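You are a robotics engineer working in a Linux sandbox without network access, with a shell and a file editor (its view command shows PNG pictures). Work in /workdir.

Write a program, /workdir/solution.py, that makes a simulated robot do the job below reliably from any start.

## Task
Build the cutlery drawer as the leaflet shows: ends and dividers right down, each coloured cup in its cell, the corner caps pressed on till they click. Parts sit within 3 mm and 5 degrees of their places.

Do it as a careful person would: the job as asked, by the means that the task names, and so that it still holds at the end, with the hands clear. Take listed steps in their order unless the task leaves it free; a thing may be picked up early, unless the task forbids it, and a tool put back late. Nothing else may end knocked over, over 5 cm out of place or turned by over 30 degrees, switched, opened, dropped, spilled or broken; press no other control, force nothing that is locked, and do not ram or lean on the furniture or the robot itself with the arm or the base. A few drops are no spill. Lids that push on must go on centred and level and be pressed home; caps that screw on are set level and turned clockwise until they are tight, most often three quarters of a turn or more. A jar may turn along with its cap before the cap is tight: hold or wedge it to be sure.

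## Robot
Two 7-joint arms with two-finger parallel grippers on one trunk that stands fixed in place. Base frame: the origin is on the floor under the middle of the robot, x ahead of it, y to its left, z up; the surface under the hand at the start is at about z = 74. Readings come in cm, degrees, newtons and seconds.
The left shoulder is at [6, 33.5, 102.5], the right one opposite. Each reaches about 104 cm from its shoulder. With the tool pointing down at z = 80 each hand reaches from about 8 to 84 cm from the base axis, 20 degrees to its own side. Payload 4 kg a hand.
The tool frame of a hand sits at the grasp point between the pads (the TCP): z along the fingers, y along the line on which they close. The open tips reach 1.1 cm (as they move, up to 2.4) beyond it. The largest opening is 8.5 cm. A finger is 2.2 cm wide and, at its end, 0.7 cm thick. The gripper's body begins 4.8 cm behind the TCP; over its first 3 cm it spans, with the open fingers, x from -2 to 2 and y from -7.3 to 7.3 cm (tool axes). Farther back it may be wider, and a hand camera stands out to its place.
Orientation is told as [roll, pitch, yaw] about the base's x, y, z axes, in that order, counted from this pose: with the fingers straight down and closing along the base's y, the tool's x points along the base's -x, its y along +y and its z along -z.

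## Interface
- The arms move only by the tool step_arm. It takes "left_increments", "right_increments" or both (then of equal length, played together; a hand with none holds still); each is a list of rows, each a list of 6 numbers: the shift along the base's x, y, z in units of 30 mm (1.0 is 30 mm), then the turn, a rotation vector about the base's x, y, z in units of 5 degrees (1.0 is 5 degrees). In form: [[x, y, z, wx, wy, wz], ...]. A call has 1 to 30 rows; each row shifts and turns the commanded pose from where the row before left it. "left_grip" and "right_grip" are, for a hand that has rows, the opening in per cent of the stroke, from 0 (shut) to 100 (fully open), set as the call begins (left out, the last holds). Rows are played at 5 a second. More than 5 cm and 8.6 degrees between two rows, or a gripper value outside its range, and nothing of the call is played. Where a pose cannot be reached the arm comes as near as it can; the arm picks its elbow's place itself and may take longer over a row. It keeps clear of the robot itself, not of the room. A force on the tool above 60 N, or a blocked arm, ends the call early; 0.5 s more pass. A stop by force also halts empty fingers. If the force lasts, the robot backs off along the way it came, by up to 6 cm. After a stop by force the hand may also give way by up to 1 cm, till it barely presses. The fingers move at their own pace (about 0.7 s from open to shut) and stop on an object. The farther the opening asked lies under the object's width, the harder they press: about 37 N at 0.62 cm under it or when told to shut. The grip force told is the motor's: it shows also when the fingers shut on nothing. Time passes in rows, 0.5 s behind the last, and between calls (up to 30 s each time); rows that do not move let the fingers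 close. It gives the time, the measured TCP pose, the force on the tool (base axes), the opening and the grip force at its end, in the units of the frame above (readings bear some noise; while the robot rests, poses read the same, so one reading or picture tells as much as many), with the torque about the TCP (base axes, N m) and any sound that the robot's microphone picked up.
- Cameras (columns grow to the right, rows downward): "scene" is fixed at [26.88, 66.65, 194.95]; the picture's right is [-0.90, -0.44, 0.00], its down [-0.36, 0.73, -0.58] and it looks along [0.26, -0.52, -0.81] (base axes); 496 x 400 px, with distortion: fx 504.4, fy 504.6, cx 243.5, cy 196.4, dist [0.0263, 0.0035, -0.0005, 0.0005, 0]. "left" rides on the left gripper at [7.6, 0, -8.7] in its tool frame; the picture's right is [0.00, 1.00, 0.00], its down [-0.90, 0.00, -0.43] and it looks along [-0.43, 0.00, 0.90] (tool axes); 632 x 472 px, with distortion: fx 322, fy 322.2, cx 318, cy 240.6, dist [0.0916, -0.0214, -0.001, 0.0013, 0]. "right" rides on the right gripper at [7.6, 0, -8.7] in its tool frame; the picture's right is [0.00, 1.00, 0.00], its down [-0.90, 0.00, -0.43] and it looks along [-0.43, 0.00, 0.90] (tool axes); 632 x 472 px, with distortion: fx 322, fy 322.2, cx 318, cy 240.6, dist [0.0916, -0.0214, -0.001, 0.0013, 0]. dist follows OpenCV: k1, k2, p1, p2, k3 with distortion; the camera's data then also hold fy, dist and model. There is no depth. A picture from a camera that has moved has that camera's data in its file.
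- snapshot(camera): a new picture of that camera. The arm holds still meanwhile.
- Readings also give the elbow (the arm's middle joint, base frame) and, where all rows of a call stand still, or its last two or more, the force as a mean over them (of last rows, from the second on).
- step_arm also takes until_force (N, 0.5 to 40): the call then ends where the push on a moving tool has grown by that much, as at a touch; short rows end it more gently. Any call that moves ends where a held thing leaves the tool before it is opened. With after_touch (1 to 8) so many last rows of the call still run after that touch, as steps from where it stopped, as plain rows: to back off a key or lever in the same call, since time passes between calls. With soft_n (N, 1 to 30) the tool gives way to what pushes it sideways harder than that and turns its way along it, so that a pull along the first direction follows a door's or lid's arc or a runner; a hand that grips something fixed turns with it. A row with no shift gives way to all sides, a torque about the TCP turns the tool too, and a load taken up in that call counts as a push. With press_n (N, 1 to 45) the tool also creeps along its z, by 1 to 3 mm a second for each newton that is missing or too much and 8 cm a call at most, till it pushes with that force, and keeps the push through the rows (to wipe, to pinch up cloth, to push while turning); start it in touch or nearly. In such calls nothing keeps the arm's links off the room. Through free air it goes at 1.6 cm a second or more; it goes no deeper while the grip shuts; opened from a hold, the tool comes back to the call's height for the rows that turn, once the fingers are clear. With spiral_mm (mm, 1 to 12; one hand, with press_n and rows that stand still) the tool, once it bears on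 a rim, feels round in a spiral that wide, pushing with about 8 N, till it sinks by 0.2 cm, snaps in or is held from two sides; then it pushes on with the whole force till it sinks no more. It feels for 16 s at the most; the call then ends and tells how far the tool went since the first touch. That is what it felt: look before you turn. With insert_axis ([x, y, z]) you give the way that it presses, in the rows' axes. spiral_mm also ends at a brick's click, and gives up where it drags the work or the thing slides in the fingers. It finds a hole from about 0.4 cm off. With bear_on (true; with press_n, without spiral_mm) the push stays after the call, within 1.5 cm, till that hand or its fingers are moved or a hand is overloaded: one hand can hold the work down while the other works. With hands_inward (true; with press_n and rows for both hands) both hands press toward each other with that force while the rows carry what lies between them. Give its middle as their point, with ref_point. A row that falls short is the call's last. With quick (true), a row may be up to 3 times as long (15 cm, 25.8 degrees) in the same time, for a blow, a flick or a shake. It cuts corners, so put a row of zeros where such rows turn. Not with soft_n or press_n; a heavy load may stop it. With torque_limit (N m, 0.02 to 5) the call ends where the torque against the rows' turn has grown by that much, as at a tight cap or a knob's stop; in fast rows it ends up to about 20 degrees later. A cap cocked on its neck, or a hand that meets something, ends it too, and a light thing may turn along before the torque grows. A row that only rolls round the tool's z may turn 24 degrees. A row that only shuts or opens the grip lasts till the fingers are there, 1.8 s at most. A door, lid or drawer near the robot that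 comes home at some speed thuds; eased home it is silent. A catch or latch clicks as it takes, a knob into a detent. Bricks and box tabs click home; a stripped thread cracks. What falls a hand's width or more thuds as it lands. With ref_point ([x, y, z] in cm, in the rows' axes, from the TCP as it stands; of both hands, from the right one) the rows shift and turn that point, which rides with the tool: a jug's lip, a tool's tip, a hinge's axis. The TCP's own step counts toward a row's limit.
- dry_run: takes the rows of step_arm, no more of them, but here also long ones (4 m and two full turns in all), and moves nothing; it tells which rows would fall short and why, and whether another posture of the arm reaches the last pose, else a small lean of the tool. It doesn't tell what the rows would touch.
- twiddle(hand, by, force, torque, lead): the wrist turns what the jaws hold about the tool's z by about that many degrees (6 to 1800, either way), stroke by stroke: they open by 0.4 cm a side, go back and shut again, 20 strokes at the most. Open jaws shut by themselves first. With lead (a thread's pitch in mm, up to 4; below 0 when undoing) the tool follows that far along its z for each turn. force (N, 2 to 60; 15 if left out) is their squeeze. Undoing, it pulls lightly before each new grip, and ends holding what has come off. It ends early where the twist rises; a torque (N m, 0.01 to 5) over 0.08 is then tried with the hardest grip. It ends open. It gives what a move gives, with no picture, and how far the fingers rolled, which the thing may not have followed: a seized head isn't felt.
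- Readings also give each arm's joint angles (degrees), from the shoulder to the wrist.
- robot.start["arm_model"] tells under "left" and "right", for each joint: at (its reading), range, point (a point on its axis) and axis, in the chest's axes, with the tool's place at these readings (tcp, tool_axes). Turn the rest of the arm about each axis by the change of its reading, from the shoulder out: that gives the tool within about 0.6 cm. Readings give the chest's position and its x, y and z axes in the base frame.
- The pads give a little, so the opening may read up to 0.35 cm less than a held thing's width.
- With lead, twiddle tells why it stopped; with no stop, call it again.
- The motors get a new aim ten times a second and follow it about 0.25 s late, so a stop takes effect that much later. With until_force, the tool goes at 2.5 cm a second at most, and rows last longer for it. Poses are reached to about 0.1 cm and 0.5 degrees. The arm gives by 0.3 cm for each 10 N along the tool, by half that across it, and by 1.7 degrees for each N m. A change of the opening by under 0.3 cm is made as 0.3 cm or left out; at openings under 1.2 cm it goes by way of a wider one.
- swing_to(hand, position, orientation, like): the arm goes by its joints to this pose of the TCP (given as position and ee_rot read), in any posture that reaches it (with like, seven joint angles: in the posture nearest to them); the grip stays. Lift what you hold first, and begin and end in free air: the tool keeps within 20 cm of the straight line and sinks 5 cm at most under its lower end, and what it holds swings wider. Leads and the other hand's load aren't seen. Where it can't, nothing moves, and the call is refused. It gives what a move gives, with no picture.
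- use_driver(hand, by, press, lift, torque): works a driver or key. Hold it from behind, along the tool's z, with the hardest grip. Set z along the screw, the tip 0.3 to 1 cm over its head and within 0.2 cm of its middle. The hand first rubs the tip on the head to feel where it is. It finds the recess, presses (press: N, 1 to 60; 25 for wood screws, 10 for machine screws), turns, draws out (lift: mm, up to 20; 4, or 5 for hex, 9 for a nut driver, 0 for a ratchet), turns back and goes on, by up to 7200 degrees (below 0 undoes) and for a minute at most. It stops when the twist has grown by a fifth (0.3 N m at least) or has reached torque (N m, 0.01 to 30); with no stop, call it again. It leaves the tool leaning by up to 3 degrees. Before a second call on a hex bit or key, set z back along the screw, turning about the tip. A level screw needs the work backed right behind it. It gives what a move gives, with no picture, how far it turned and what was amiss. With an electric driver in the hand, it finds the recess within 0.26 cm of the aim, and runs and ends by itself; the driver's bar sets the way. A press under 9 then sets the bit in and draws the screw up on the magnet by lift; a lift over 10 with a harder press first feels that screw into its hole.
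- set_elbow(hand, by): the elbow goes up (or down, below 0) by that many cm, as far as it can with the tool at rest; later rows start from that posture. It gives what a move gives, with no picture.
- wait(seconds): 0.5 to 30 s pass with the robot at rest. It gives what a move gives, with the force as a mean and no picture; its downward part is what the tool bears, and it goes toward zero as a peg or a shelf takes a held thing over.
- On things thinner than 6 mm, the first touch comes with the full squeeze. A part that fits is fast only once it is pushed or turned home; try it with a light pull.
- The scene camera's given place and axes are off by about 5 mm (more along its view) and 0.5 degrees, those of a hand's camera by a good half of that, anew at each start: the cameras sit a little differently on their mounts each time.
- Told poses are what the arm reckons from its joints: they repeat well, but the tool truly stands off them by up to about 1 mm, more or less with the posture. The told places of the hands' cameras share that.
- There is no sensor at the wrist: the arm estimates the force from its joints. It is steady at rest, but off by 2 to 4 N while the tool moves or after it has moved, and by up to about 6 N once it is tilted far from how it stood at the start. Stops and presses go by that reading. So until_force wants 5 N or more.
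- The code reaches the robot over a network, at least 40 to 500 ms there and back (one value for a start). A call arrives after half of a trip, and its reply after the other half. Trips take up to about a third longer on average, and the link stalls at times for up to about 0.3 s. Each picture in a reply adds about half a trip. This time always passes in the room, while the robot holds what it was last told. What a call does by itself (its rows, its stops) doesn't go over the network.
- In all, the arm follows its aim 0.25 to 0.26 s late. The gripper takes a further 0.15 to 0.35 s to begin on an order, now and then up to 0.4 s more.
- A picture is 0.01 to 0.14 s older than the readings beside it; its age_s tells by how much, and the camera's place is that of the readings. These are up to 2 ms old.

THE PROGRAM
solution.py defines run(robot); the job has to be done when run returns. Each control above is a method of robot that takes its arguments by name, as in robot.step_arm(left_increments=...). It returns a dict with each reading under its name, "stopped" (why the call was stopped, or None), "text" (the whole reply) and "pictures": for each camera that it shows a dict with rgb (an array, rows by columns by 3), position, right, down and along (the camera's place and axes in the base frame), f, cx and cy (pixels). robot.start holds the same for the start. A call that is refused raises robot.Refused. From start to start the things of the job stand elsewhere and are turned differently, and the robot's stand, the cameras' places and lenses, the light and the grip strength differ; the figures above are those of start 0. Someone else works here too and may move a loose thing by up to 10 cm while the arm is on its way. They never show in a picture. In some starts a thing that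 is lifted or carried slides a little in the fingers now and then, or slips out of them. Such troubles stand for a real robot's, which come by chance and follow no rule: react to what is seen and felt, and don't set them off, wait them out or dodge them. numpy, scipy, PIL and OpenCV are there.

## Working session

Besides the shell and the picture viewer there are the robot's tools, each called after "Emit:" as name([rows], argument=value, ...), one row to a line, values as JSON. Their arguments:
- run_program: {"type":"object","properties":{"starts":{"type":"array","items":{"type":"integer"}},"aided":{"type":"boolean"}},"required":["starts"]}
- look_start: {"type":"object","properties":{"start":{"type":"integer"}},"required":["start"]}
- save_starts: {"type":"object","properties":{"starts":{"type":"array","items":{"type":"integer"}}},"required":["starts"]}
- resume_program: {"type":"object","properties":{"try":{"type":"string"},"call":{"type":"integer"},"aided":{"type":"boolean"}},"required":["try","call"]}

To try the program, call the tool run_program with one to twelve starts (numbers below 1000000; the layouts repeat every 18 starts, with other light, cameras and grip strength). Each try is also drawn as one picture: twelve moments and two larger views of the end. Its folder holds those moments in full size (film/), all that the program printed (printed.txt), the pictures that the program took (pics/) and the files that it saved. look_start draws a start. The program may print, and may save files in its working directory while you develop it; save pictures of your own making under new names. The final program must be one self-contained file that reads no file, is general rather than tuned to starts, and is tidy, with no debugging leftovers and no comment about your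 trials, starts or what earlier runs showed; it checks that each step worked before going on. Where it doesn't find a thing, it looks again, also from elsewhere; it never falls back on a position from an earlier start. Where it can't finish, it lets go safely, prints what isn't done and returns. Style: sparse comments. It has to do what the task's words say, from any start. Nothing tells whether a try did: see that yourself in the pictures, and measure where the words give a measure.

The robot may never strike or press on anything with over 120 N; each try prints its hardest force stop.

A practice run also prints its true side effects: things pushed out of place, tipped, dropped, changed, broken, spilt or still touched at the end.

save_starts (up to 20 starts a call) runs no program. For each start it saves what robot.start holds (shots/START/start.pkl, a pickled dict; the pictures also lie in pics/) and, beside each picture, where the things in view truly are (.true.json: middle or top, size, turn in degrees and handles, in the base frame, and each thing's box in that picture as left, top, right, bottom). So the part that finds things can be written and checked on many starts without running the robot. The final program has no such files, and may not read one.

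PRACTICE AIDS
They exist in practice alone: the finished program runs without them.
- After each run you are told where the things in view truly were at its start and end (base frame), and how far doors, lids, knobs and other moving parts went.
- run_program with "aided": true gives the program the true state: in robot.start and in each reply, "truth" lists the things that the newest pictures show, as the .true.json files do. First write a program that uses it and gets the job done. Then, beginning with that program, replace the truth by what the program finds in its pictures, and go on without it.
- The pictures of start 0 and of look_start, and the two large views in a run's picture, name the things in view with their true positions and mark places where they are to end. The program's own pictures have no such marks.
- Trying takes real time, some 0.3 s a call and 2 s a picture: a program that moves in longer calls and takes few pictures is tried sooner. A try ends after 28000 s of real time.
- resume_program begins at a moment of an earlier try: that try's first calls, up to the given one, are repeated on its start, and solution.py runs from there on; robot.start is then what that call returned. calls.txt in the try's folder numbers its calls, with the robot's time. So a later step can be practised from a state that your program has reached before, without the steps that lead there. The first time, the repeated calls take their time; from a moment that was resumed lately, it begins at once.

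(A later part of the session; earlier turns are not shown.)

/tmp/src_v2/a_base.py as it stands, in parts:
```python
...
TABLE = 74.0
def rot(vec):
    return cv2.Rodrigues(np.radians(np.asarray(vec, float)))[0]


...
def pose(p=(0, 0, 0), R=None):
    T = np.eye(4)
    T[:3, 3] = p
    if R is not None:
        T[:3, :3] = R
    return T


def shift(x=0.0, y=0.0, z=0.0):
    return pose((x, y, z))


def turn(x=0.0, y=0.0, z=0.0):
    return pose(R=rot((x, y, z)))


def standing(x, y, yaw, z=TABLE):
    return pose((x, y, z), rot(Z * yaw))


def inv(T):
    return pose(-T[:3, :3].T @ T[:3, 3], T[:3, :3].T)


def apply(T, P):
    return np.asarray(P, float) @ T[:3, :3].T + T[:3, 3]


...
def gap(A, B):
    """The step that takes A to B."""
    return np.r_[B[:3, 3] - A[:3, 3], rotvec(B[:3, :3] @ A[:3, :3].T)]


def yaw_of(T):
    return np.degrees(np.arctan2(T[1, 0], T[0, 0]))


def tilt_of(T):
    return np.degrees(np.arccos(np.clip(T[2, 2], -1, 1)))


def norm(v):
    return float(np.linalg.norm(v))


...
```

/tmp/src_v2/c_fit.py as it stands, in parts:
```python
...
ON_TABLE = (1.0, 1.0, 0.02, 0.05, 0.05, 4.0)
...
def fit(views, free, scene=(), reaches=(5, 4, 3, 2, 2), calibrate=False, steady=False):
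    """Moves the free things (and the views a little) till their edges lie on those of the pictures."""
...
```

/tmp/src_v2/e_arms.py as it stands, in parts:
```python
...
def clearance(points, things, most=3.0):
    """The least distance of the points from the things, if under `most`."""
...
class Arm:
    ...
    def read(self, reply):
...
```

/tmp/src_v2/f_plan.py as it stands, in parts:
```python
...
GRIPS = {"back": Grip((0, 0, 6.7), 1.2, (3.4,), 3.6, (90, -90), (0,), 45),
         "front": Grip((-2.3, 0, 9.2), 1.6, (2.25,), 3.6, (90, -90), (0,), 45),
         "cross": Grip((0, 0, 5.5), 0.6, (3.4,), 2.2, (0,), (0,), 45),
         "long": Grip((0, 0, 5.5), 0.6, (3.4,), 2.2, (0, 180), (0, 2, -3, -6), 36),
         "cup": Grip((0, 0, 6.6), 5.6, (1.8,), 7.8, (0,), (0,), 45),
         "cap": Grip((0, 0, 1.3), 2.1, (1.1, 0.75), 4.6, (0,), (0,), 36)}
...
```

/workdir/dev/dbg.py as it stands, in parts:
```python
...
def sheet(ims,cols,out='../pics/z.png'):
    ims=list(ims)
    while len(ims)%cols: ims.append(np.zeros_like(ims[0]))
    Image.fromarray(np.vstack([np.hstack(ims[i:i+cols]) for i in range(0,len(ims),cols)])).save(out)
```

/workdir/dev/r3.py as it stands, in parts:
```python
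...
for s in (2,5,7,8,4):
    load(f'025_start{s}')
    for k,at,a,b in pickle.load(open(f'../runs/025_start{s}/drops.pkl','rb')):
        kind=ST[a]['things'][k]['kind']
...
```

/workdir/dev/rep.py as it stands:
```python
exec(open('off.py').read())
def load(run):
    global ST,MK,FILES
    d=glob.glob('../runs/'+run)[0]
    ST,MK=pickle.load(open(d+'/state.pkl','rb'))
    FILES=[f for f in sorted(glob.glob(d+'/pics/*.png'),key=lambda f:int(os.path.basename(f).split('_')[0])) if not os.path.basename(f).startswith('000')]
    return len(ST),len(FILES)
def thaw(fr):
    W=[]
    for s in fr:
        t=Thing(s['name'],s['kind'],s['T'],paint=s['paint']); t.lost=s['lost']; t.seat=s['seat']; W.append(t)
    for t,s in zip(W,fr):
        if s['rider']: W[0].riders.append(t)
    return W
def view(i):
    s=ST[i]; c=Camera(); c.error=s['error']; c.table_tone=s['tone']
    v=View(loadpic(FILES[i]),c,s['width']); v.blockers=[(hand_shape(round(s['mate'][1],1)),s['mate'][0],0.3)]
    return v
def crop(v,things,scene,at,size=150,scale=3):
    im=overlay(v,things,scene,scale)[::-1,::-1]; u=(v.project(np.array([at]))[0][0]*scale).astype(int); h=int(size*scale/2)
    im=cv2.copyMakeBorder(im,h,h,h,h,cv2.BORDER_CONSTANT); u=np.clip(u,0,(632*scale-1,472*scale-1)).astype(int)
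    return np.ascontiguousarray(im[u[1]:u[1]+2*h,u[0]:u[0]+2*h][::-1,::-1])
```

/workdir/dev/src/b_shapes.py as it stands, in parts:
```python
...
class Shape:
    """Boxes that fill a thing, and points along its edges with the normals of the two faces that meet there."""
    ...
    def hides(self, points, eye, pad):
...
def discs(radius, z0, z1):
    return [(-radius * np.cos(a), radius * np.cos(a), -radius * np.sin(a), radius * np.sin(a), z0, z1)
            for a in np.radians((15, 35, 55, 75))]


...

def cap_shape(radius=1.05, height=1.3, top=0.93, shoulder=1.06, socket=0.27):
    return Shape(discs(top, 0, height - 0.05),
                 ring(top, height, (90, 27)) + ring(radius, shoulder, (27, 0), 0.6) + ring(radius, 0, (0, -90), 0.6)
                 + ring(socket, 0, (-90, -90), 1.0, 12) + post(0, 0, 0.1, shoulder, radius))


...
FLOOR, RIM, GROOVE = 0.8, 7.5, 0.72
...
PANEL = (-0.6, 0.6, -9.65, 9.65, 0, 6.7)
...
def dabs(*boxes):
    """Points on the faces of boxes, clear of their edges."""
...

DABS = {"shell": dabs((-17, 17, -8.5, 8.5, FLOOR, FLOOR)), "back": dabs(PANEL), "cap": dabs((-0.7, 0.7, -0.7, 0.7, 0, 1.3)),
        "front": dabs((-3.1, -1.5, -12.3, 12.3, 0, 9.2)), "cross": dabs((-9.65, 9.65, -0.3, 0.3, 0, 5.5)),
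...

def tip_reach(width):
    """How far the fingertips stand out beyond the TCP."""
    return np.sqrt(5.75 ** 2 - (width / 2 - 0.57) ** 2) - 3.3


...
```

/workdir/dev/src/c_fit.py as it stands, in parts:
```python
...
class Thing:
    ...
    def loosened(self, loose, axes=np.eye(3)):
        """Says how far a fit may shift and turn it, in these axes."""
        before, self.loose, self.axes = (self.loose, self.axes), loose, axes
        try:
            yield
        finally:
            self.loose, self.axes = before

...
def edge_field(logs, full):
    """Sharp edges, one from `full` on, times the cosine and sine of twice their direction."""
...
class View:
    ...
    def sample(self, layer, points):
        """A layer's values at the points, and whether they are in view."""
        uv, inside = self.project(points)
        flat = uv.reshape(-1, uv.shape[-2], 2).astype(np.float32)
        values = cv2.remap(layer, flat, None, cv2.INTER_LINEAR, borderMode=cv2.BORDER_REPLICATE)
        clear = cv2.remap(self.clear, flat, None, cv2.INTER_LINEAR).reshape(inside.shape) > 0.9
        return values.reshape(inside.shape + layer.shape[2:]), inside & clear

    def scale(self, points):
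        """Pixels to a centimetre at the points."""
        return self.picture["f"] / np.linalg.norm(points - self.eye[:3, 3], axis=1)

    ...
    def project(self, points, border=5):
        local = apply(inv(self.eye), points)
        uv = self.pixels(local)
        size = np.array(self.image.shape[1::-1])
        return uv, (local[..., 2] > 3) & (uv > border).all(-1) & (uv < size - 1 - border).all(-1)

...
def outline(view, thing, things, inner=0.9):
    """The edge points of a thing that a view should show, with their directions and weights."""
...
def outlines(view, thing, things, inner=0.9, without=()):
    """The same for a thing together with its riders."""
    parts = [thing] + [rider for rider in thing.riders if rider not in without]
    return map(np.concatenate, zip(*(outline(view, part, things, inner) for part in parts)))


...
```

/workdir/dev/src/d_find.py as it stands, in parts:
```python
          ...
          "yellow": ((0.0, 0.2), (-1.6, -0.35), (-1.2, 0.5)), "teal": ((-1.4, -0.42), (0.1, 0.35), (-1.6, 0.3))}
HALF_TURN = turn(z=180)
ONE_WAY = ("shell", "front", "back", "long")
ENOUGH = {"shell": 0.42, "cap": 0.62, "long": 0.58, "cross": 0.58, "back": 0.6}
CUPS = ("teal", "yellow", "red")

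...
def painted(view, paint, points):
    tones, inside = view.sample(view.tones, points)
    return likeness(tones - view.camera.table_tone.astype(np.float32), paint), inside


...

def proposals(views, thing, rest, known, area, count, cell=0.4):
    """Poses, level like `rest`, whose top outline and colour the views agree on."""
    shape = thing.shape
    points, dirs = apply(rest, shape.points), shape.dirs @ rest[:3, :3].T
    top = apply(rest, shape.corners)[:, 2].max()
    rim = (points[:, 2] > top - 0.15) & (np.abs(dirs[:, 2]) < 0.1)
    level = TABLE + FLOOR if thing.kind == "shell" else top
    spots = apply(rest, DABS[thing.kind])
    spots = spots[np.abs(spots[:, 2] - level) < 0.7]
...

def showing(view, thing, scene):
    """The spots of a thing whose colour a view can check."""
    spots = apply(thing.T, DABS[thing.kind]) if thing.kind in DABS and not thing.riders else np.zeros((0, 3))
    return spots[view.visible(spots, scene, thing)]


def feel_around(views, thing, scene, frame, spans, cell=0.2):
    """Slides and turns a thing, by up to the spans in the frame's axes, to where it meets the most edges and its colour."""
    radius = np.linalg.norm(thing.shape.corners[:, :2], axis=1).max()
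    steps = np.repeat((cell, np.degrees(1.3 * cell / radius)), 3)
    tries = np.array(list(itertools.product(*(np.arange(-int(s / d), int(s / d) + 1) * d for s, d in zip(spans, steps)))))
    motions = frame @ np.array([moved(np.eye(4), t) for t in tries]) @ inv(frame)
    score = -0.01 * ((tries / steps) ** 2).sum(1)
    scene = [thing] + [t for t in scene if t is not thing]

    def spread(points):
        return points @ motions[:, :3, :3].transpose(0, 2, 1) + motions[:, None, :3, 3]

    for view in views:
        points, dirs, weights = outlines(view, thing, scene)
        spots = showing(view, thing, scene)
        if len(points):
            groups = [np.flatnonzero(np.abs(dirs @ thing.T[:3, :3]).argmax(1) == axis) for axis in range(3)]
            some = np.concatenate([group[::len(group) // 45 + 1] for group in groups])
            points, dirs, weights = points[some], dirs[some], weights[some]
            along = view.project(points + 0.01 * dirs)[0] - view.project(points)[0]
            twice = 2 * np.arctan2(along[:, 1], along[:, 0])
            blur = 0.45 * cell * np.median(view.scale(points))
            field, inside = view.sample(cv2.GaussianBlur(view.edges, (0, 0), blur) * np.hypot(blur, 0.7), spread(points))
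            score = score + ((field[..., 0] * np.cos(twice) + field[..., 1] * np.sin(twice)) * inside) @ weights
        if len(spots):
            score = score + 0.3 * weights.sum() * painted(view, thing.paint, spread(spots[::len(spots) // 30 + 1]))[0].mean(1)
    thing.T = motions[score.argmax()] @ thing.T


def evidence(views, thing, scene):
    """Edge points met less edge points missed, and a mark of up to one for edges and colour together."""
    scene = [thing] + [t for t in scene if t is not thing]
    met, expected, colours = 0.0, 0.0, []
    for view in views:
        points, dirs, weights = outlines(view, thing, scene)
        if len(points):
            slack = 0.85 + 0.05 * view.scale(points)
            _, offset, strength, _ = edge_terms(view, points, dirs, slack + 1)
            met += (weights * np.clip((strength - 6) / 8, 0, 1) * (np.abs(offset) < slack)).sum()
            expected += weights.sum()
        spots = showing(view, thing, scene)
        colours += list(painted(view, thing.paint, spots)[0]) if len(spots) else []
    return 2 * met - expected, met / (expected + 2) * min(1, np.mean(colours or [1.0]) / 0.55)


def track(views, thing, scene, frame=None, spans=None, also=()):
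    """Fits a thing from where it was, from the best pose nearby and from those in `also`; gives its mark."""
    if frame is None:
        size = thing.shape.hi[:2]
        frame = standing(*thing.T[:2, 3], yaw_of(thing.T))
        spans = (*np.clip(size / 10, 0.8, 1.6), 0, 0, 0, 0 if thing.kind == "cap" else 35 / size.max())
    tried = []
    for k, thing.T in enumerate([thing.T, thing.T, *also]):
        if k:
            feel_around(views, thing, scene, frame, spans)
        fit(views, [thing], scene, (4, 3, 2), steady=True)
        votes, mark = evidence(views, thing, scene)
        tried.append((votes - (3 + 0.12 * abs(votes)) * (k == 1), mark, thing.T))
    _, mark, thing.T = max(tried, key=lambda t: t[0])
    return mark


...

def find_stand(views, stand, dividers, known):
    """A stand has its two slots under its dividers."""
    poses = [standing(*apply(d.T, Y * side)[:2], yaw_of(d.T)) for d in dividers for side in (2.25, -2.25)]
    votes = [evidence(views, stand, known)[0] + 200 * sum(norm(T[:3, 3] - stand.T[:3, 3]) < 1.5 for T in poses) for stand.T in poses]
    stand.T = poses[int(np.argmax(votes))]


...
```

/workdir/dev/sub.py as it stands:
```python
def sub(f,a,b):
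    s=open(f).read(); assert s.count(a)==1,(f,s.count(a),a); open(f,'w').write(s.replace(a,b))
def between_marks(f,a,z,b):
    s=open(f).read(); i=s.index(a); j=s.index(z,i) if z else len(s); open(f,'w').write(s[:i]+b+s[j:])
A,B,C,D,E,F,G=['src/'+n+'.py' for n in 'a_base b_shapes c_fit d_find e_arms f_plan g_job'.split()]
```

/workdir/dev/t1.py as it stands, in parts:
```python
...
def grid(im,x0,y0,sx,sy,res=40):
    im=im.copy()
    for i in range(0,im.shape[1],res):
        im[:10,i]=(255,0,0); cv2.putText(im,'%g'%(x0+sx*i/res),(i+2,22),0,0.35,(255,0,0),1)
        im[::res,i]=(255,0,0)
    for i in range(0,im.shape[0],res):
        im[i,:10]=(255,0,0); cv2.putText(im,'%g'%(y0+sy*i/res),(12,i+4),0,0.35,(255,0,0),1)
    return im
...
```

```bash
cd /workdir/dev; python3 - <<'EOF'
exec(open('sub.py').read())
sub(B,'top=0.93, shoulder=1.06','top=0.95, shoulder=1.12')
sub(B,'discs(top, 0, height - 0.05)','discs(top - 0.02, 0, height - 0.05)')
between_marks(D,'def proposals(','def showing(','''def resting(thing, roll, support=0.0):
    """The thing rolled about its length and laid on something that high."""
    T = turn(y=roll) if thing.kind in ("back", "front") else turn(x=roll)
    low = apply(T, np.r_[thing.shape.skin, thing.shape.points])[:, 2].min()
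    return shift(z=TABLE + support - low) @ T


def cast(views, paint, grid, known):
    """The edges and the colour that the views agree on in a level grid, less those of the known things."""
    total, weight = np.zeros(grid.shape, np.float32), np.zeros(grid.shape[:2], np.float32)
    for view in views:
        logs, inside = view.sample(view.logs, grid)
        inside = cv2.erode(inside.astype(np.float32), np.ones((3, 3)))
        total[..., :2] += edge_field(logs, 0.04) * inside[..., None]
        total[::2, ::2, 2] += painted(view, paint, grid[::2, ::2])[0] * inside[::2, ::2] * 4
        weight += inside
    field = cv2.GaussianBlur(total / (np.maximum(weight, 1.5) + 0.5)[..., None], (0, 0), 1.1)[::2, ::2].copy()
    for thing in known:
        hollow = thing.kind == "shell" or "stand" in thing.kind
        for box in thing.shape.boxes if hollow else [np.c_[thing.shape.lo, thing.shape.hi]]:
            corners = apply(thing.T, list(itertools.product(*box))) - grid[0, 0]
            if corners[:, 2].max() > -0.3 + hollow * 0.6 and corners[:, 2].min() < 0:
                footprint = np.round(corners[:, :2] / CELL).astype(np.int32)
                cv2.fillConvexPoly(field, cv2.convexHull(footprint), (0, 0, 0))
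    return field


def from_above(thing, rest):
    """The level edges, their directions and the coloured spots that show from above."""
    shape, eye = thing.shape, apply(inv(rest), Z * 1000)
    level = (np.abs(shape.dirs @ rest[2, :3]) < 0.3) & ((shape.normals @ rest[2, :3]).max(1) > 0.4) & (shape.weights > 0.35)
    level &= ~shape.hides(shape.points, eye, -0.03)
    spots = DABS[thing.kind][~shape.hides(DABS[thing.kind], eye, -0.03)]
    spots = spots[~SOLIDS[thing.kind].hides(spots + rest[2, :3] * 0.05, eye, 0.01)]
    return apply(rest, shape.points[level]), shape.dirs[level] @ rest[:3, :3].T, apply(rest, spots)


def proposals(views, thing, rests, known, area, count):
    """The poses, level like one of the rests, whose outline and colour the views agree on best."""
    xs, ys = np.arange(*area[0], CELL / 2), np.arange(*area[1], CELL / 2)
    fields, found = {}, []
    for rest in rests:
        points, dirs, spots = from_above(thing, rest)
        centre = apply(rest, thing.shape.middle) * (1, 1, 0)
        radius = np.linalg.norm((np.r_[points, spots] - centre)[:, :2], axis=1).max()
        half, top = int(radius / CELL) + 2, round(np.r_[points, spots][:, 2].max() * 4) / 4
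        best, best_yaw = np.full((len(ys[::2]), len(xs[::2])), -9.0, np.float32), np.zeros((len(ys[::2]), len(xs[::2])))
        for yaw in np.arange(0, 180, min(45, np.degrees(0.7 / radius))):
            R = rot(Z * yaw)
            twice = 2 * np.arctan2(*(dirs @ R.T)[:, 1::-1].T)
            score = np.zeros_like(best)
            for layer, at, values in ((0, points, np.cos(twice)), (1, points, np.sin(twice)), (2, spots, np.full(len(spots), 0.4))):
                levels = top - np.round((top - at[:, 2]) / 1.5) * 1.5
                cells = np.round((at - centre) @ R.T / CELL + half).astype(int)[:, 1::-1]
                for level in np.unique(levels):
                    if level not in fields:
                        fields[level] = cast(views, thing.paint, np.stack(np.meshgrid(xs, ys, level), -1)[:, :, 0], known)
                    kernel = np.zeros((2 * half + 1,) * 2, np.float32)
                    np.add.at(kernel, tuple(cells[levels == level].T), values[levels == level] / len(at))
                    score += cv2.filter2D(fields[level][..., layer], -1, kernel, borderType=cv2.BORDER_CONSTANT)
            best_yaw[score > best], best = yaw, np.maximum(score, best)
        peaks = np.argwhere(best == cv2.dilate(best, np.ones((7, 7))))
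        found += [(best[i, j], standing(xs[2 * j], ys[2 * i], best_yaw[i, j], 0) @ shift(*-centre) @ rest)
                  for i, j in peaks[np.argsort(-best[tuple(peaks.T)])[:count]]]
    found.sort(key=lambda f: -f[0])
    if DEBUG: print("   peaks", thing.name, np.array([f[0] for f in found[:count]]))  # dbg
    return [T for _, T in found[:count]]


''')
sub(D,'''CUPS = (''','''CELL = 0.4
CUPS = (''')
between_marks(B,'DABS = {','def tip_reach','''PAINTED = {"shell": (-17, 17, -8.5, 8.5, FLOOR, FLOOR), "back": PANEL, "front": (-3.1, -1.5, -12.3, 12.3, 0, 9.2),
           "cross": (-9.65, 9.65, -0.3, 0.3, 0, 5.5), "long": (-18.35, 18.35, -0.3, 0.3, 0, 5.5),
           "cup": (-2.7, 2.7, -2.7, 2.7, 0, 6.6), "cap": (-0.7, 0.7, -0.7, 0.7, 0, 1.3)}
DABS = {kind: dabs(box) for kind, box in PAINTED.items()}
SOLIDS = {kind: Shape([box]) for kind, box in PAINTED.items()}


''')
between_marks(D,'def feel_around(','def evidence(','''def feel_around(views, thing, scene, frame, steps, cell=0.2):
    """Takes that of the steps, in the frame's axes, by which the thing meets the most edges and its colour."""
    motions = np.tile(np.eye(4), (len(steps), 1, 1))
    motions[:, :3, :3], motions[:, :3, 3] = Rotation.from_rotvec(steps[:, 3:], degrees=True).as_matrix(), steps[:, :3]
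    motions = frame @ motions @ inv(frame)
    scene = [thing] + [t for t in scene if t is not thing]

    def spread(points):
        return points @ motions[:, :3, :3].transpose(0, 2, 1) + motions[:, None, :3, 3]

    corners = apply(thing.T, thing.shape.corners)
    score = -0.01 * ((spread(corners) - corners) ** 2).sum(2).mean(1) / cell ** 2
    for view in views:
        points, dirs, weights = outlines(view, thing, scene)
        spots = showing(view, thing, scene)
        if len(points):
            groups = [np.flatnonzero(np.abs(dirs @ thing.T[:3, :3]).argmax(1) == axis) for axis in range(3)]
            some = np.concatenate([group[::len(group) // 45 + 1] for group in groups])
            points, dirs, weights = points[some], dirs[some], weights[some]
            along = view.project(points + 0.01 * dirs)[0] - view.project(points)[0]
            twice = 2 * np.arctan2(along[:, 1], along[:, 0])
            blur = 0.45 * cell * np.median(view.scale(points))
            field, inside = view.sample(cv2.GaussianBlur(view.edges, (0, 0), blur) * np.hypot(blur, 0.7), spread(points))
            score = score + ((field[..., 0] * np.cos(twice) + field[..., 1] * np.sin(twice)) * inside) @ weights
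        if len(spots):
            score = score + 0.3 * weights.sum() * painted(view, thing.paint, spread(spots[::len(spots) // 30 + 1]))[0].mean(1)
    thing.T = motions[score.argmax()] @ thing.T


def steps_within(thing, spans):
    """A grid of shifts and turns."""
    steps = np.repeat((0.2, np.degrees(0.26 / np.linalg.norm(thing.shape.corners[:, :2], axis=1).max())), 3)
    return np.array(list(itertools.product(*(np.arange(-int(s / d), int(s / d) + 1) * d for s, d in zip(spans, steps)))))


def grope(views, thing, scene):
    """Homes in on a thing that may lie anyhow, by ever smaller steps in all six ways."""
    half = (thing.shape.hi - thing.shape.lo) / 2
    spread = np.r_[1, 1, 1, np.degrees(1 / np.sqrt((half ** 2).sum() - half ** 2))]
    random = np.random.default_rng(0)
    for cell in np.array([0.8, 0.8, 0.55, 0.4, 0.4, 0.28, 0.2]) * min(1, half.max() / 2):
        steps = random.normal(size=(500, 6)) * (random.random((500, 6)) < 0.6) * spread * cell * 1.5
        feel_around(views, thing, scene, thing.T @ pose(thing.shape.middle), steps, max(cell, 0.15))


''')
between_marks(D,'def track(','def find_stand(','''def track(views, thing, scene, frame=None, spans=None, also=(), steady=True):
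    """Fits a thing from where it was, from the best poses nearby and from those in `also`; gives its mark."""
    if frame is None:
        size = np.abs(thing.shape.corners - thing.shape.middle).max(0)[:2]
        frame = standing(*apply(thing.T, thing.shape.middle)[:2], yaw_of(thing.T))
        spans = (*np.clip(size / 10, 0.8, 1.6), 0, 0, 0, 0 if thing.kind == "cap" else 35 / size.max())
    starts = [(thing.T, None), (thing.T, views)] + [(thing.T, views[:1])] * (not steady) + [(T, views) for T in also]
    errors, tried = [view.error for view in views], []
    for thing.T, searched in starts:
        if searched:
            feel_around(searched, thing, scene, frame, steps_within(thing, spans))
        fit(views, [thing], scene, (4, 3, 2) if steady else (5, 4, 3, 2), steady=steady)
        votes, mark = evidence(views, thing, scene)
        tried.append((votes - (3 + 0.03 * abs(votes)) * bool(searched), mark, thing.T, [view.error for view in views]))
        for view, view.error in zip(views, errors):
            pass
    _, mark, thing.T, errors = max(tried, key=lambda t: t[0])
    for view, view.error in zip(views, errors):
        pass
    return mark


def flips(thing):
    """The poses in which a thing has much the same outline, turned round and turned over."""
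    centre = pose((-2.3, 0, 4.6) if thing.kind == "front" else thing.shape.middle)
    turns = {"cap": (X * 180,), "cup": (X * 90, X * -90, Y * 90, Y * -90, X * 180)}.get(thing.kind, (Z * 180, X * 180, Y * 180))
    return [thing.T @ centre @ turn(*vec) @ inv(centre) for vec in turns]


def find(views, thing, rests, known, area, count=6, fallen=False):
    """Puts the thing where the views show it best; tells whether that is good enough."""
    tried, enough, seeing = [(0.0, 0.0, thing.T)], ENOUGH.get(thing.kind, 0.5), views

    def judge():
        points = apply(thing.T, thing.shape.skin)
        room = min(clearance(points, known, 1), points[:, 2].min() - TABLE)
        votes, mark = evidence(views, thing, known)
        tried.append((mark * (-0.25 - 0.15 * fallen < room < 0.6), votes, thing.T))
        if DEBUG: print("     ", apply(thing.T, thing.shape.middle), np.round([yaw_of(thing.T), tilt_of(thing.T), mark, room, votes], 2))  # dbg
        return tried[-1][0]

    with thing.loosened(ANYHOW if fallen else ON_TABLE):
        for thing.T in proposals(views, thing, rests, known, area, count):
            seeing = sorted(views, key=lambda v: -len(outline(v, thing, known)[0]))[:6]
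            if fallen:
                grope(seeing, thing, known)
                fit(seeing, [thing], known, (5, 4, 3, 2), steady=True)
            else:
                track(seeing, thing, known, also=flips(thing)[:1] * (thing.kind in ONE_WAY))
            if judge() > enough + 0.1 + 0.1 * fallen:
                break
        if fallen and max(t[0] for t in tried) > 0:
            thing.T = max(tried, key=lambda t: t[0])[2]
            for thing.T in flips(thing):
                fit(seeing, [thing], known, (5, 4, 3, 2), steady=True)
                judge()
    mark, _, thing.T = max(tried, key=lambda t: t[0])
    thing.score = mark  # dbg
    thing.lost = mark < enough
    return not thing.lost


''')
sub(D,'''HALF_TURN = turn(z=180)
''','''HALF_TURN = turn(z=180)
''')
EOF
cat t7.py; cat > d1.py <<'EOF'
exec(open('rep.py').read())
DEBUG=len(sys.argv)>3
def tumbles(thing):
    rolls={"front":range(0,360,30),"cup":(0,90,180),"cap":(0,90,180)}.get(thing.kind,range(0,180,30))
    return [resting(thing,r,s) for r in rolls for s in (0,1.5)]
ims=[]
for s in eval(sys.argv[1]):
    load(f'025_start{s}')
    for k,at,a,b in pickle.load(open(f'../runs/025_start{s}/drops.pkl','rb')):
        W=thaw(ST[a]['things']); t=W[k]
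        if t.kind not in sys.argv[2].split(',') and sys.argv[2]!='all': continue
        vs=[view(i) for i in range(a,b)]; known=[w for w in W if not w.lost]; t0=time.time()
        ok=find(vs,t,tumbles(t),known,at[:2,3,None]+(-22,22),12,True)
        print(s,a,t.name,ok,round(t.score,2),apply(t.T,t.shape.middle).round(1),round(yaw_of(t.T)),round(tilt_of(t.T)),'t',round(time.time()-t0,1),flush=True)
        c=apply(t.T,t.shape.middle); v=max(vs,key=lambda v:len(outline(v,t,known)[0])); sz={'cap':50,'cup':130,'long':380}.get(t.kind,260)
        im=cv2.resize(crop(v,[t],known+[t],c,sz,300/sz),(300,300)); cv2.putText(im,f'{s} {a} {t.score:.2f} {tilt_of(t.T):.0f}',(3,15),0,0.5,(255,0,0),1); ims.append(im)
sheet(ims,min(6,len(ims)))
EOF
time python3 d1.py "[2,5,7,8,4]" cross,long,back,front
```

```text
exec(open('off.py').read())
DEBUG=len(sys.argv)>2
AREA=((18,102),(-74,66))
for L in eval(sys.argv[1]):
    t0=time.time(); vs=survey_views(SURVEYS[L]); W=truth(L); learn_table(vs); known=[]; out=[]
    for name,kind,z in [('shell','shell',0),('front','front',0),('teal','cup',0),('yellow','cup',0),('red','cup',0),('long','long',.5),('long','long',.5),('cross','cross',.5),('cross','cross',.5),('back','back',0)]+[('cap','cap',0)]*4:
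        t=Thing(name,kind,None,paint=name); t1=time.time()
        ok=find(vs,t,[shift(z=TABLE+z)],known,AREA); m=0
        w=min((w for w in W if w.kind==kind),key=lambda w:norm(w.T[:3,3]-t.T[:3,3]))
        e=norm(w.T[:3,3]-t.T[:3,3]); ye=wrap(yaw_of(w.T)-yaw_of(t.T),{'cup':90,'cross':180,'cap':0.01}.get(kind,360))
        out.append(f"{name[:3]} {t.score:.2f}"+(f"/{m:.0f}" if m else '')+(f" !!{e:.1f},{ye:.0f}" if e>0.4 or abs(ye)>4.5 else ''))
        if ok: known.append(t)
        if kind=='shell':
            fit(vs,known,reaches=(4,3,2),calibrate=True)
            lf=Thing('leaflet','leaflet',None,loose=(1,1,.2,3,.2,3)); find_leaflet(vs,lf,known[0]); known.append(lf)
    for k,sk in (('long','long stand'),('cross','short stand')):
        st=Thing(sk,sk,None); find_stand(vs,st,[t for t in known if t.kind==k],known); known.append(st)
        w=[w for w in W if w.kind==sk][0]; e=norm(w.T[:3,3]-st.T[:3,3])
        if e>0.4: out.append(f'!!{sk} {e:.1f}')
    print(L,' '.join(out),'| LF',np.round(lf.T[:3,3]-known[0].T[:3,3],1),round(yaw_of(lf.T),1),round(tilt_of(lf.T),1),read_plan(vs,lf,known),'t',round(time.time()-t0),flush=True)
    pickle.dump((known,lf,[v.camera.error for v in (vs[0],vs[-1])]),open(f'/tmp/found{L}.pkl','wb'))
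2 62 cross divider True 0.84 [ 62.  -44.8  77.2] 8 9 t 7.5
2 69 long divider True 0.79 [ 39.5 -11.6  77.2] -91 1 t 23.7
2 77 back True 0.94 [ 64.2 -35.1  77.3] -81 0 t 10.9
5 53 cross divider True 0.91 [ 60.  -30.5  76.8] 9 0 t 6.6
5 60 long divider True 0.95 [ 35.2 -10.3  77.2] -87 8 t 12.2
5 70 front False 0.35 [60.3 36.  77. ] 93 131 t 29.8
7 52 cross divider True 0.91 [ 65.  -38.6  77.2] 8 8 t 6.3
7 59 long divider True 0.94 [38.5 -7.2 77.2] -86 7 t 12.0
7 66 back True 0.89 [ 63.6 -28.2  74.5] -176 90 t 6.2
7 73 front False 0.3 [46.2 42.7 77.7] -83 93 t 28.7
8 46 cross divider True 0.94 [ 58.4 -38.1  77.2] 173 8 t 6.8
8 53 long divider True 0.74 [45.2 -6.4 76.9] -92 156 t 21.1
8 61 back True 0.95 [ 54.8 -30.1  75.1] -92 84 t 6.9
8 68 front False 0.0 [56.  21.3 92.4] -104 0 t 30.9
4 51 cross divider True 0.93 [ 57.8 -50.6  77.2] -166 0 t 7.4
4 59 long divider True 0.94 [ 40.3 -17.2  78. ] -90 8 t 13.4
4 67 back True 0.92 [ 61.8 -42.7  77.3] -92 0 t 14.5
4 74 front True 0.94 [61.  24.6 76.8] 83 127 t 33.0
real	4m42.100s
user	4m37.483s
sys	0m0.328s
```

View /workdir/pics/z.png

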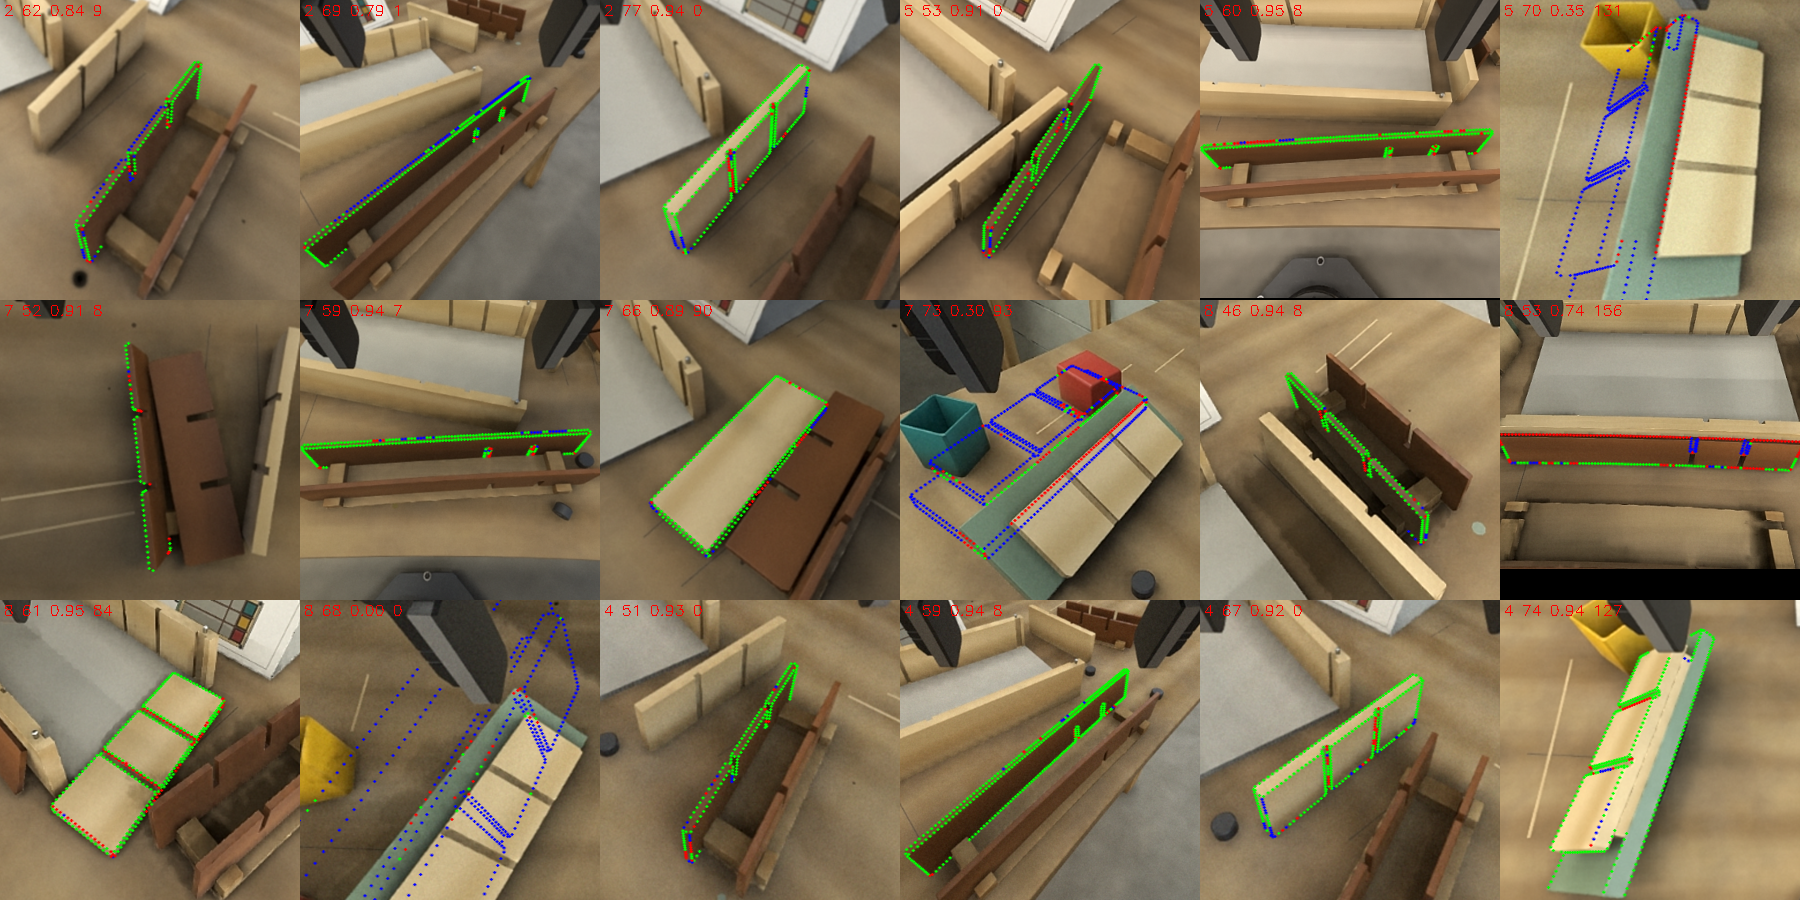

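```bash
cd /workdir/dev; python3 - <<'EOF'
exec(open('sub.py').read())
sub(D,'''        for yaw in np.arange(0, 180, min(45, np.degrees(0.7 / radius))):''','''        for yaw in np.arange(0, 360 if thing.kind == "front" and tilt_of(rest) else 180, min(45, np.degrees(0.7 / radius))):''')
sub(D,'''def cast(''','''def tumbles(thing, supports):
    """The ways in which a thing may lie after a fall."""
    rolls = {"front": (0, 90, -54, -126, 20, -20, 55, -90, 180), "cup": (0, 90, 180), "cap": (0, 90, 180)}
    return [resting(thing, roll, support) for roll in rolls.get(thing.kind, range(0, 180, 30)) for support in supports]


def cast(''')
sub(D,'''            if judge() > enough + 0.1 + 0.1 * fallen:
                break
        if fallen and max(t[0] for t in tried) > 0:
            thing.T = max(tried, key=lambda t: t[0])[2]
            for thing.T in flips(thing):
                fit(seeing, [thing], known, (5, 4, 3, 2), steady=True)
                judge()
''','''            if judge() > (0.85 if fallen else enough + 0.1):
                break
        if fallen and max(t[0] for t in tried) > 0:
            thing.T = max(tried, key=lambda t: t[0])[2]
            for thing.T in [thing.T] + flips(thing):
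                grope(views[:6], thing, known, (0.4, 0.28, 0.2))
                judge()
''')
sub(D,'''                grope(seeing, thing, known)
                fit(seeing, [thing], known, (5, 4, 3, 2), steady=True)
''','''                grope(seeing, thing, known)
''')
sub(D,'''def grope(views, thing, scene):''','''def grope(views, thing, scene, cells=(0.8, 0.8, 0.55, 0.4, 0.4, 0.28, 0.2)):''')
sub(D,'''np.array([0.8, 0.8, 0.55, 0.4, 0.4, 0.28, 0.2]) * min''','''np.array(cells) * min''')
sub(D,'''steps, max(cell, 0.15))
''','''steps, max(cell, 0.15))
    with thing.loosened(ANYHOW):
        fit(views, [thing], scene, (5, 4, 3, 2), steady=True)


def follow_knocks(views, things, spot):
    """Finds anew the things near a spot where something fell; those that are gone count as lost."""
    for thing in things:
        if thing.kind in GRIPS and thing.seat is None and clearance(spot, [thing], 9) < 9:
            (votes, mark), before = evidence(views, thing, things), thing.T
            if mark < 0.75 and len(views) and sum(len(outline(v, thing, things)[0]) for v in views) > len(thing.shape.points) / 2:
                grope(views, thing, things, (0.55, 0.4, 0.28, 0.2))
                better, mark_now = evidence(views, thing, things)
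                if better < votes + 10:
                    thing.T = before
                thing.lost = max(mark, mark_now) < 0.45
''')
sub(D,'''    tried, enough, seeing = [(0.0, 0.0, thing.T)], ENOUGH.get(thing.kind, 0.5), views
''','''    tried, enough = [(0.0, 0.0, thing.T)], ENOUGH.get(thing.kind, 0.5)
''')
s=open(D).read(); i=s.index('    with thing.loosened(ANYHOW if fallen'); j=s.index('    mark, _, thing.T = max(tried')
body=s[i:j].split('\n')[1:]; open(D,'w').write(s[:i]+'\n'.join(l[4:] if l else l for l in body)+s[j:])
sub('d1.py','''def tumbles(thing):
    rolls={"front":range(0,360,30),"cup":(0,90,180),"cap":(0,90,180)}.get(thing.kind,range(0,180,30))
    return [resting(thing,r,s) for r in rolls for s in (0,1.5)]
''','')
sub('d1.py','''        ok=find(vs,t,tumbles(t),known''','''        B=[w.T for w in known]; follow_knocks(vs,known,apply(standing(*at[:2,3],yaw_of(at)),t.shape.skin[::9])); print([(w.name,w.lost,gap(b,w.T).round(1)) for w,b in zip(known,B) if w.T is not b or w.lost] or '',end=''); known=[w for w in known if not w.lost]
        ok=find(vs,t,tumbles(t,(0,1.5) if t.kind in('long','cross','back') else (0,)),known''')
sub('d1.py',"sheet(ims,min(6,len(ims)))","sheet(ims,min(6,len(ims)),'../pics/z'+os.environ.get('Z','')+'.png')")
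EOF
(Z=1 python3 d1.py "[2,3,5,7,8,4]" cap,cup > /tmp/d1a.txt 2>&1 &) ; python3 d1.py "[5,7,8]" front,long,cross; sleep 20; cat /tmp/d1a.txt
```

```text
5 53 cross divider True 0.91 [ 60.  -30.5  76.8] 9 0 t 6.3
5 60 long divider True 0.95 [ 35.2 -10.3  77.2] -87 8 t 11.8
5 70 front False 0.3 [60.6 36.8 77.2] 94 76 t 20.7
[('cross divider', np.False_, array([ 0. ,  0.2, -0. ,  7.9,  1.1,  0.7]))]7 52 cross divider True 0.81 [ 65.3 -34.4  76.2] 12 90 t 11.4
7 59 long divider True 0.94 [38.5 -7.2 77.2] -86 7 t 10.1
7 73 front False 0.3 [46.3 42.8 77.7] -83 94 t 18.0
8 46 cross divider True 0.94 [ 58.4 -38.1  77.2] 173 8 t 5.9
8 53 long divider True 0.9 [45.1 -6.4 76.7] -92 21 t 17.9
8 68 front False 0.0 [56.  21.3 92.4] -104 0 t 21.1
2 24 corner cap False 0.17 [18.2 16.7 74.6] 25 160 t 4.6
2 32 corner cap True 0.9 [39.1 21.3 74.7] -1 2 t 1.1
2 40 corner cap True 0.83 [ 52.6 -19.7  75.3] 0 2 t 3.9
2 48 teal cup True 0.89 [45.9 42.8 77.3] 67 177 t 3.1
2 55 red cup True 0.88 [60.1 34.8 77.3] 105 176 t 7.1
3 14 corner cap True 0.9 [59.8 10.4 74.6] -8 178 t 1.3
3 22 corner cap True 0.9 [36.5 25.8 74.6] -1 3 t 1.1
3 30 corner cap True 0.93 [ 50.  -49.2  74.6] -23 179 t 1.3
3 37 teal cup True 0.94 [55.5 47.4 76.6] 81 89 t 3.4
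5 24 corner cap True 0.94 [ 42.6 -48.7  74.8] 6 3 t 1.3
5 32 corner cap True 0.89 [38.4 34.6 74.6] 8 9 t 1.1
5 39 teal cup True 0.78 [39.6 39.1 77.1] 106 177 t 10.7
5 46 red cup True 0.94 [39.9 25.7 76.6] 140 89 t 2.9
7 14 corner cap True 0.91 [32.6 16.6 74.6] 1 179 t 1.1
7 22 corner cap True 0.88 [ 38.  -26.6  74.6] 0 8 t 0.9
7 29 corner cap True 0.9 [ 38.1 -26.6  74.5] 78 2 t 1.8
[('front', np.False_, array([ 0.1, -0.2, -0.1, -0.1, -0. , -0. ]))]7 37 teal cup True 0.82 [39.9 52.3 77.2] 116 177 t 12.6
7 45 red cup True 0.96 [58.2 49.3 76.7] -1 89 t 2.9
8 14 corner cap True 0.87 [34.3 15.  74.7] 68 3 t 1.1
8 22 corner cap False 0.17 [ 20.9 -23.4  74.4] 39 7 t 3.7
8 29 corner cap True 0.87 [34.3 15.  74.7] 70 3 t 1.1
8 38 red cup True 0.89 [48.4 39.8 77.3] 152 0 t 4.2
4 14 corner cap True 0.89 [47.9  8.8 74.6] 3 2 t 1.1
4 22 corner cap True 0.88 [33.6  4.5 74.6] 0 2 t 0.9
4 29 corner cap True 0.87 [ 49.7 -39.5  74.7] 3 1 t 0.9
4 36 teal cup True 0.8 [44.  24.7 77.2] 31 177 t 11.5
4 44 red cup True 0.96 [57.2 22.7 76.7] 9 89 t 3.2
```

```bash
cd /workdir/dev; ls; wc -l src/*; cat mk.sh; cat src/a_base.py; cat dbghead.py
```

```text
c1.py
d1.py
dbg.py
dbghead.py
e1.py
e2.py
e3.py
e4.py
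e5.py
e6.py
e7.py
e8.py
fit0.py
fit8.pkl
geo.py
lib0.py
mk.sh
mont.py
off.py
r1.py
r2.py
r3.py
rep.py
src
sub.py
t1.py
t10.py
t11.py
t12.py
t2.py
t3.py
t4.py
t5.py
t6.py
t7.py
t8.py
t9.py
tail_drop.py
x_core.py
   85 src/a_base.py
  199 src/b_shapes.py
  253 src/c_fit.py
  295 src/d_find.py
  245 src/e_arms.py
  101 src/f_plan.py
  369 src/g_job.py
 1547 total
#!/bin/sh
cd /workdir/dev; (cat src/a_base.py dbghead.py; for f in src/[b-z]_*.py; do echo; echo; cat $f; done; [ -n "$1" ] && cat $1) > ../solution.py; python3 -c "import ast;ast.parse(open('../solution.py').read())"
"""Builds the cutlery drawer: finds the parts with the hand cameras, fits their edges and sets them in."""
import collections
import contextlib
import copy
import functools
import itertools

import cv2
import numpy as np
from scipy.optimize import minimize
from scipy.spatial import Delaunay
from scipy.spatial.transform import Rotation

X, Y, Z = np.eye(3)
DOWN = np.diag([-1.0, 1.0, -1.0])
HANDS = ("left", "right")
TABLE = 74.0


def rot(vec):
    return cv2.Rodrigues(np.radians(np.asarray(vec, float)))[0]


def rotvec(R):
    return Rotation.from_matrix(R).as_rotvec(degrees=True)


def pose(p=(0, 0, 0), R=None):
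    T = np.eye(4)
    T[:3, 3] = p
    if R is not None:
        T[:3, :3] = R
    return T


def shift(x=0.0, y=0.0, z=0.0):
    return pose((x, y, z))


def turn(x=0.0, y=0.0, z=0.0):
    return pose(R=rot((x, y, z)))


def standing(x, y, yaw, z=TABLE):
    return pose((x, y, z), rot(Z * yaw))


def inv(T):
    return pose(-T[:3, :3].T @ T[:3, 3], T[:3, :3].T)


def apply(T, P):
    return np.asarray(P, float) @ T[:3, :3].T + T[:3, 3]


def moved(T, step):
    """T shifted by step[:3] and turned about its own origin by step[3:], in the outer axes."""
    return pose(T[:3, 3] + step[:3], rot(step[3:]) @ T[:3, :3])


def gap(A, B):
    """The step that takes A to B."""
    return np.r_[B[:3, 3] - A[:3, 3], rotvec(B[:3, :3] @ A[:3, :3].T)]


def yaw_of(T):
    return np.degrees(np.arctan2(T[1, 0], T[0, 0]))


def tilt_of(T):
    return np.degrees(np.arccos(np.clip(T[2, 2], -1, 1)))


def norm(v):
    return float(np.linalg.norm(v))


def wrap(angle, period=360.0):
    return (angle + period / 2) % period - period / 2


def other(hand):
    return "left" if hand == "right" else "right"


import pickle, time
np.set_printoptions(precision=2, suppress=True, linewidth=200)
def dbg(*a):
    with open('log.txt', 'a') as f: print(*[round(float(x), 2) if isinstance(x, (float, np.floating)) else x for x in a], file=f)
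DEBUG = False
STATES = []
MARKS = []
def freeze(things):
    sh = [t for t in things if t.kind == 'shell']
    return [dict(name=t.name, kind=t.kind, paint=t.paint, T=t.T, lost=t.lost, seat=t.seat, rider=bool(sh) and t in sh[0].riders) for t in things]
def dump(arm):
    STATES.append(dict(hand=arm.hand, things=freeze(arm.things), error=arm.camera.error, tone=arm.camera.table_tone, width=arm.width, mate=(arm.mate.T, arm.mate.width),
                       load=arm.things.index(arm.load) if arm.load else None, hold=arm.hold))
    pickle.dump((STATES, MARKS), open('state.pkl', 'wb'))
def checkpoint(b, step):
    MARKS.append(dict(step=[s is step for s in b.steps].index(True), things=freeze(b.things), cams=[(a.camera.error, a.camera.table_tone) for a in b.arms], spots=b.spots, clock=b.arms[0].clock))
    pickle.dump((STATES, MARKS), open('state.pkl', 'wb'))
    dbg('==', len(MARKS) - 1, step.name, 'clock', b.arms[0].clock, 'cpu', round(time.process_time()))
```

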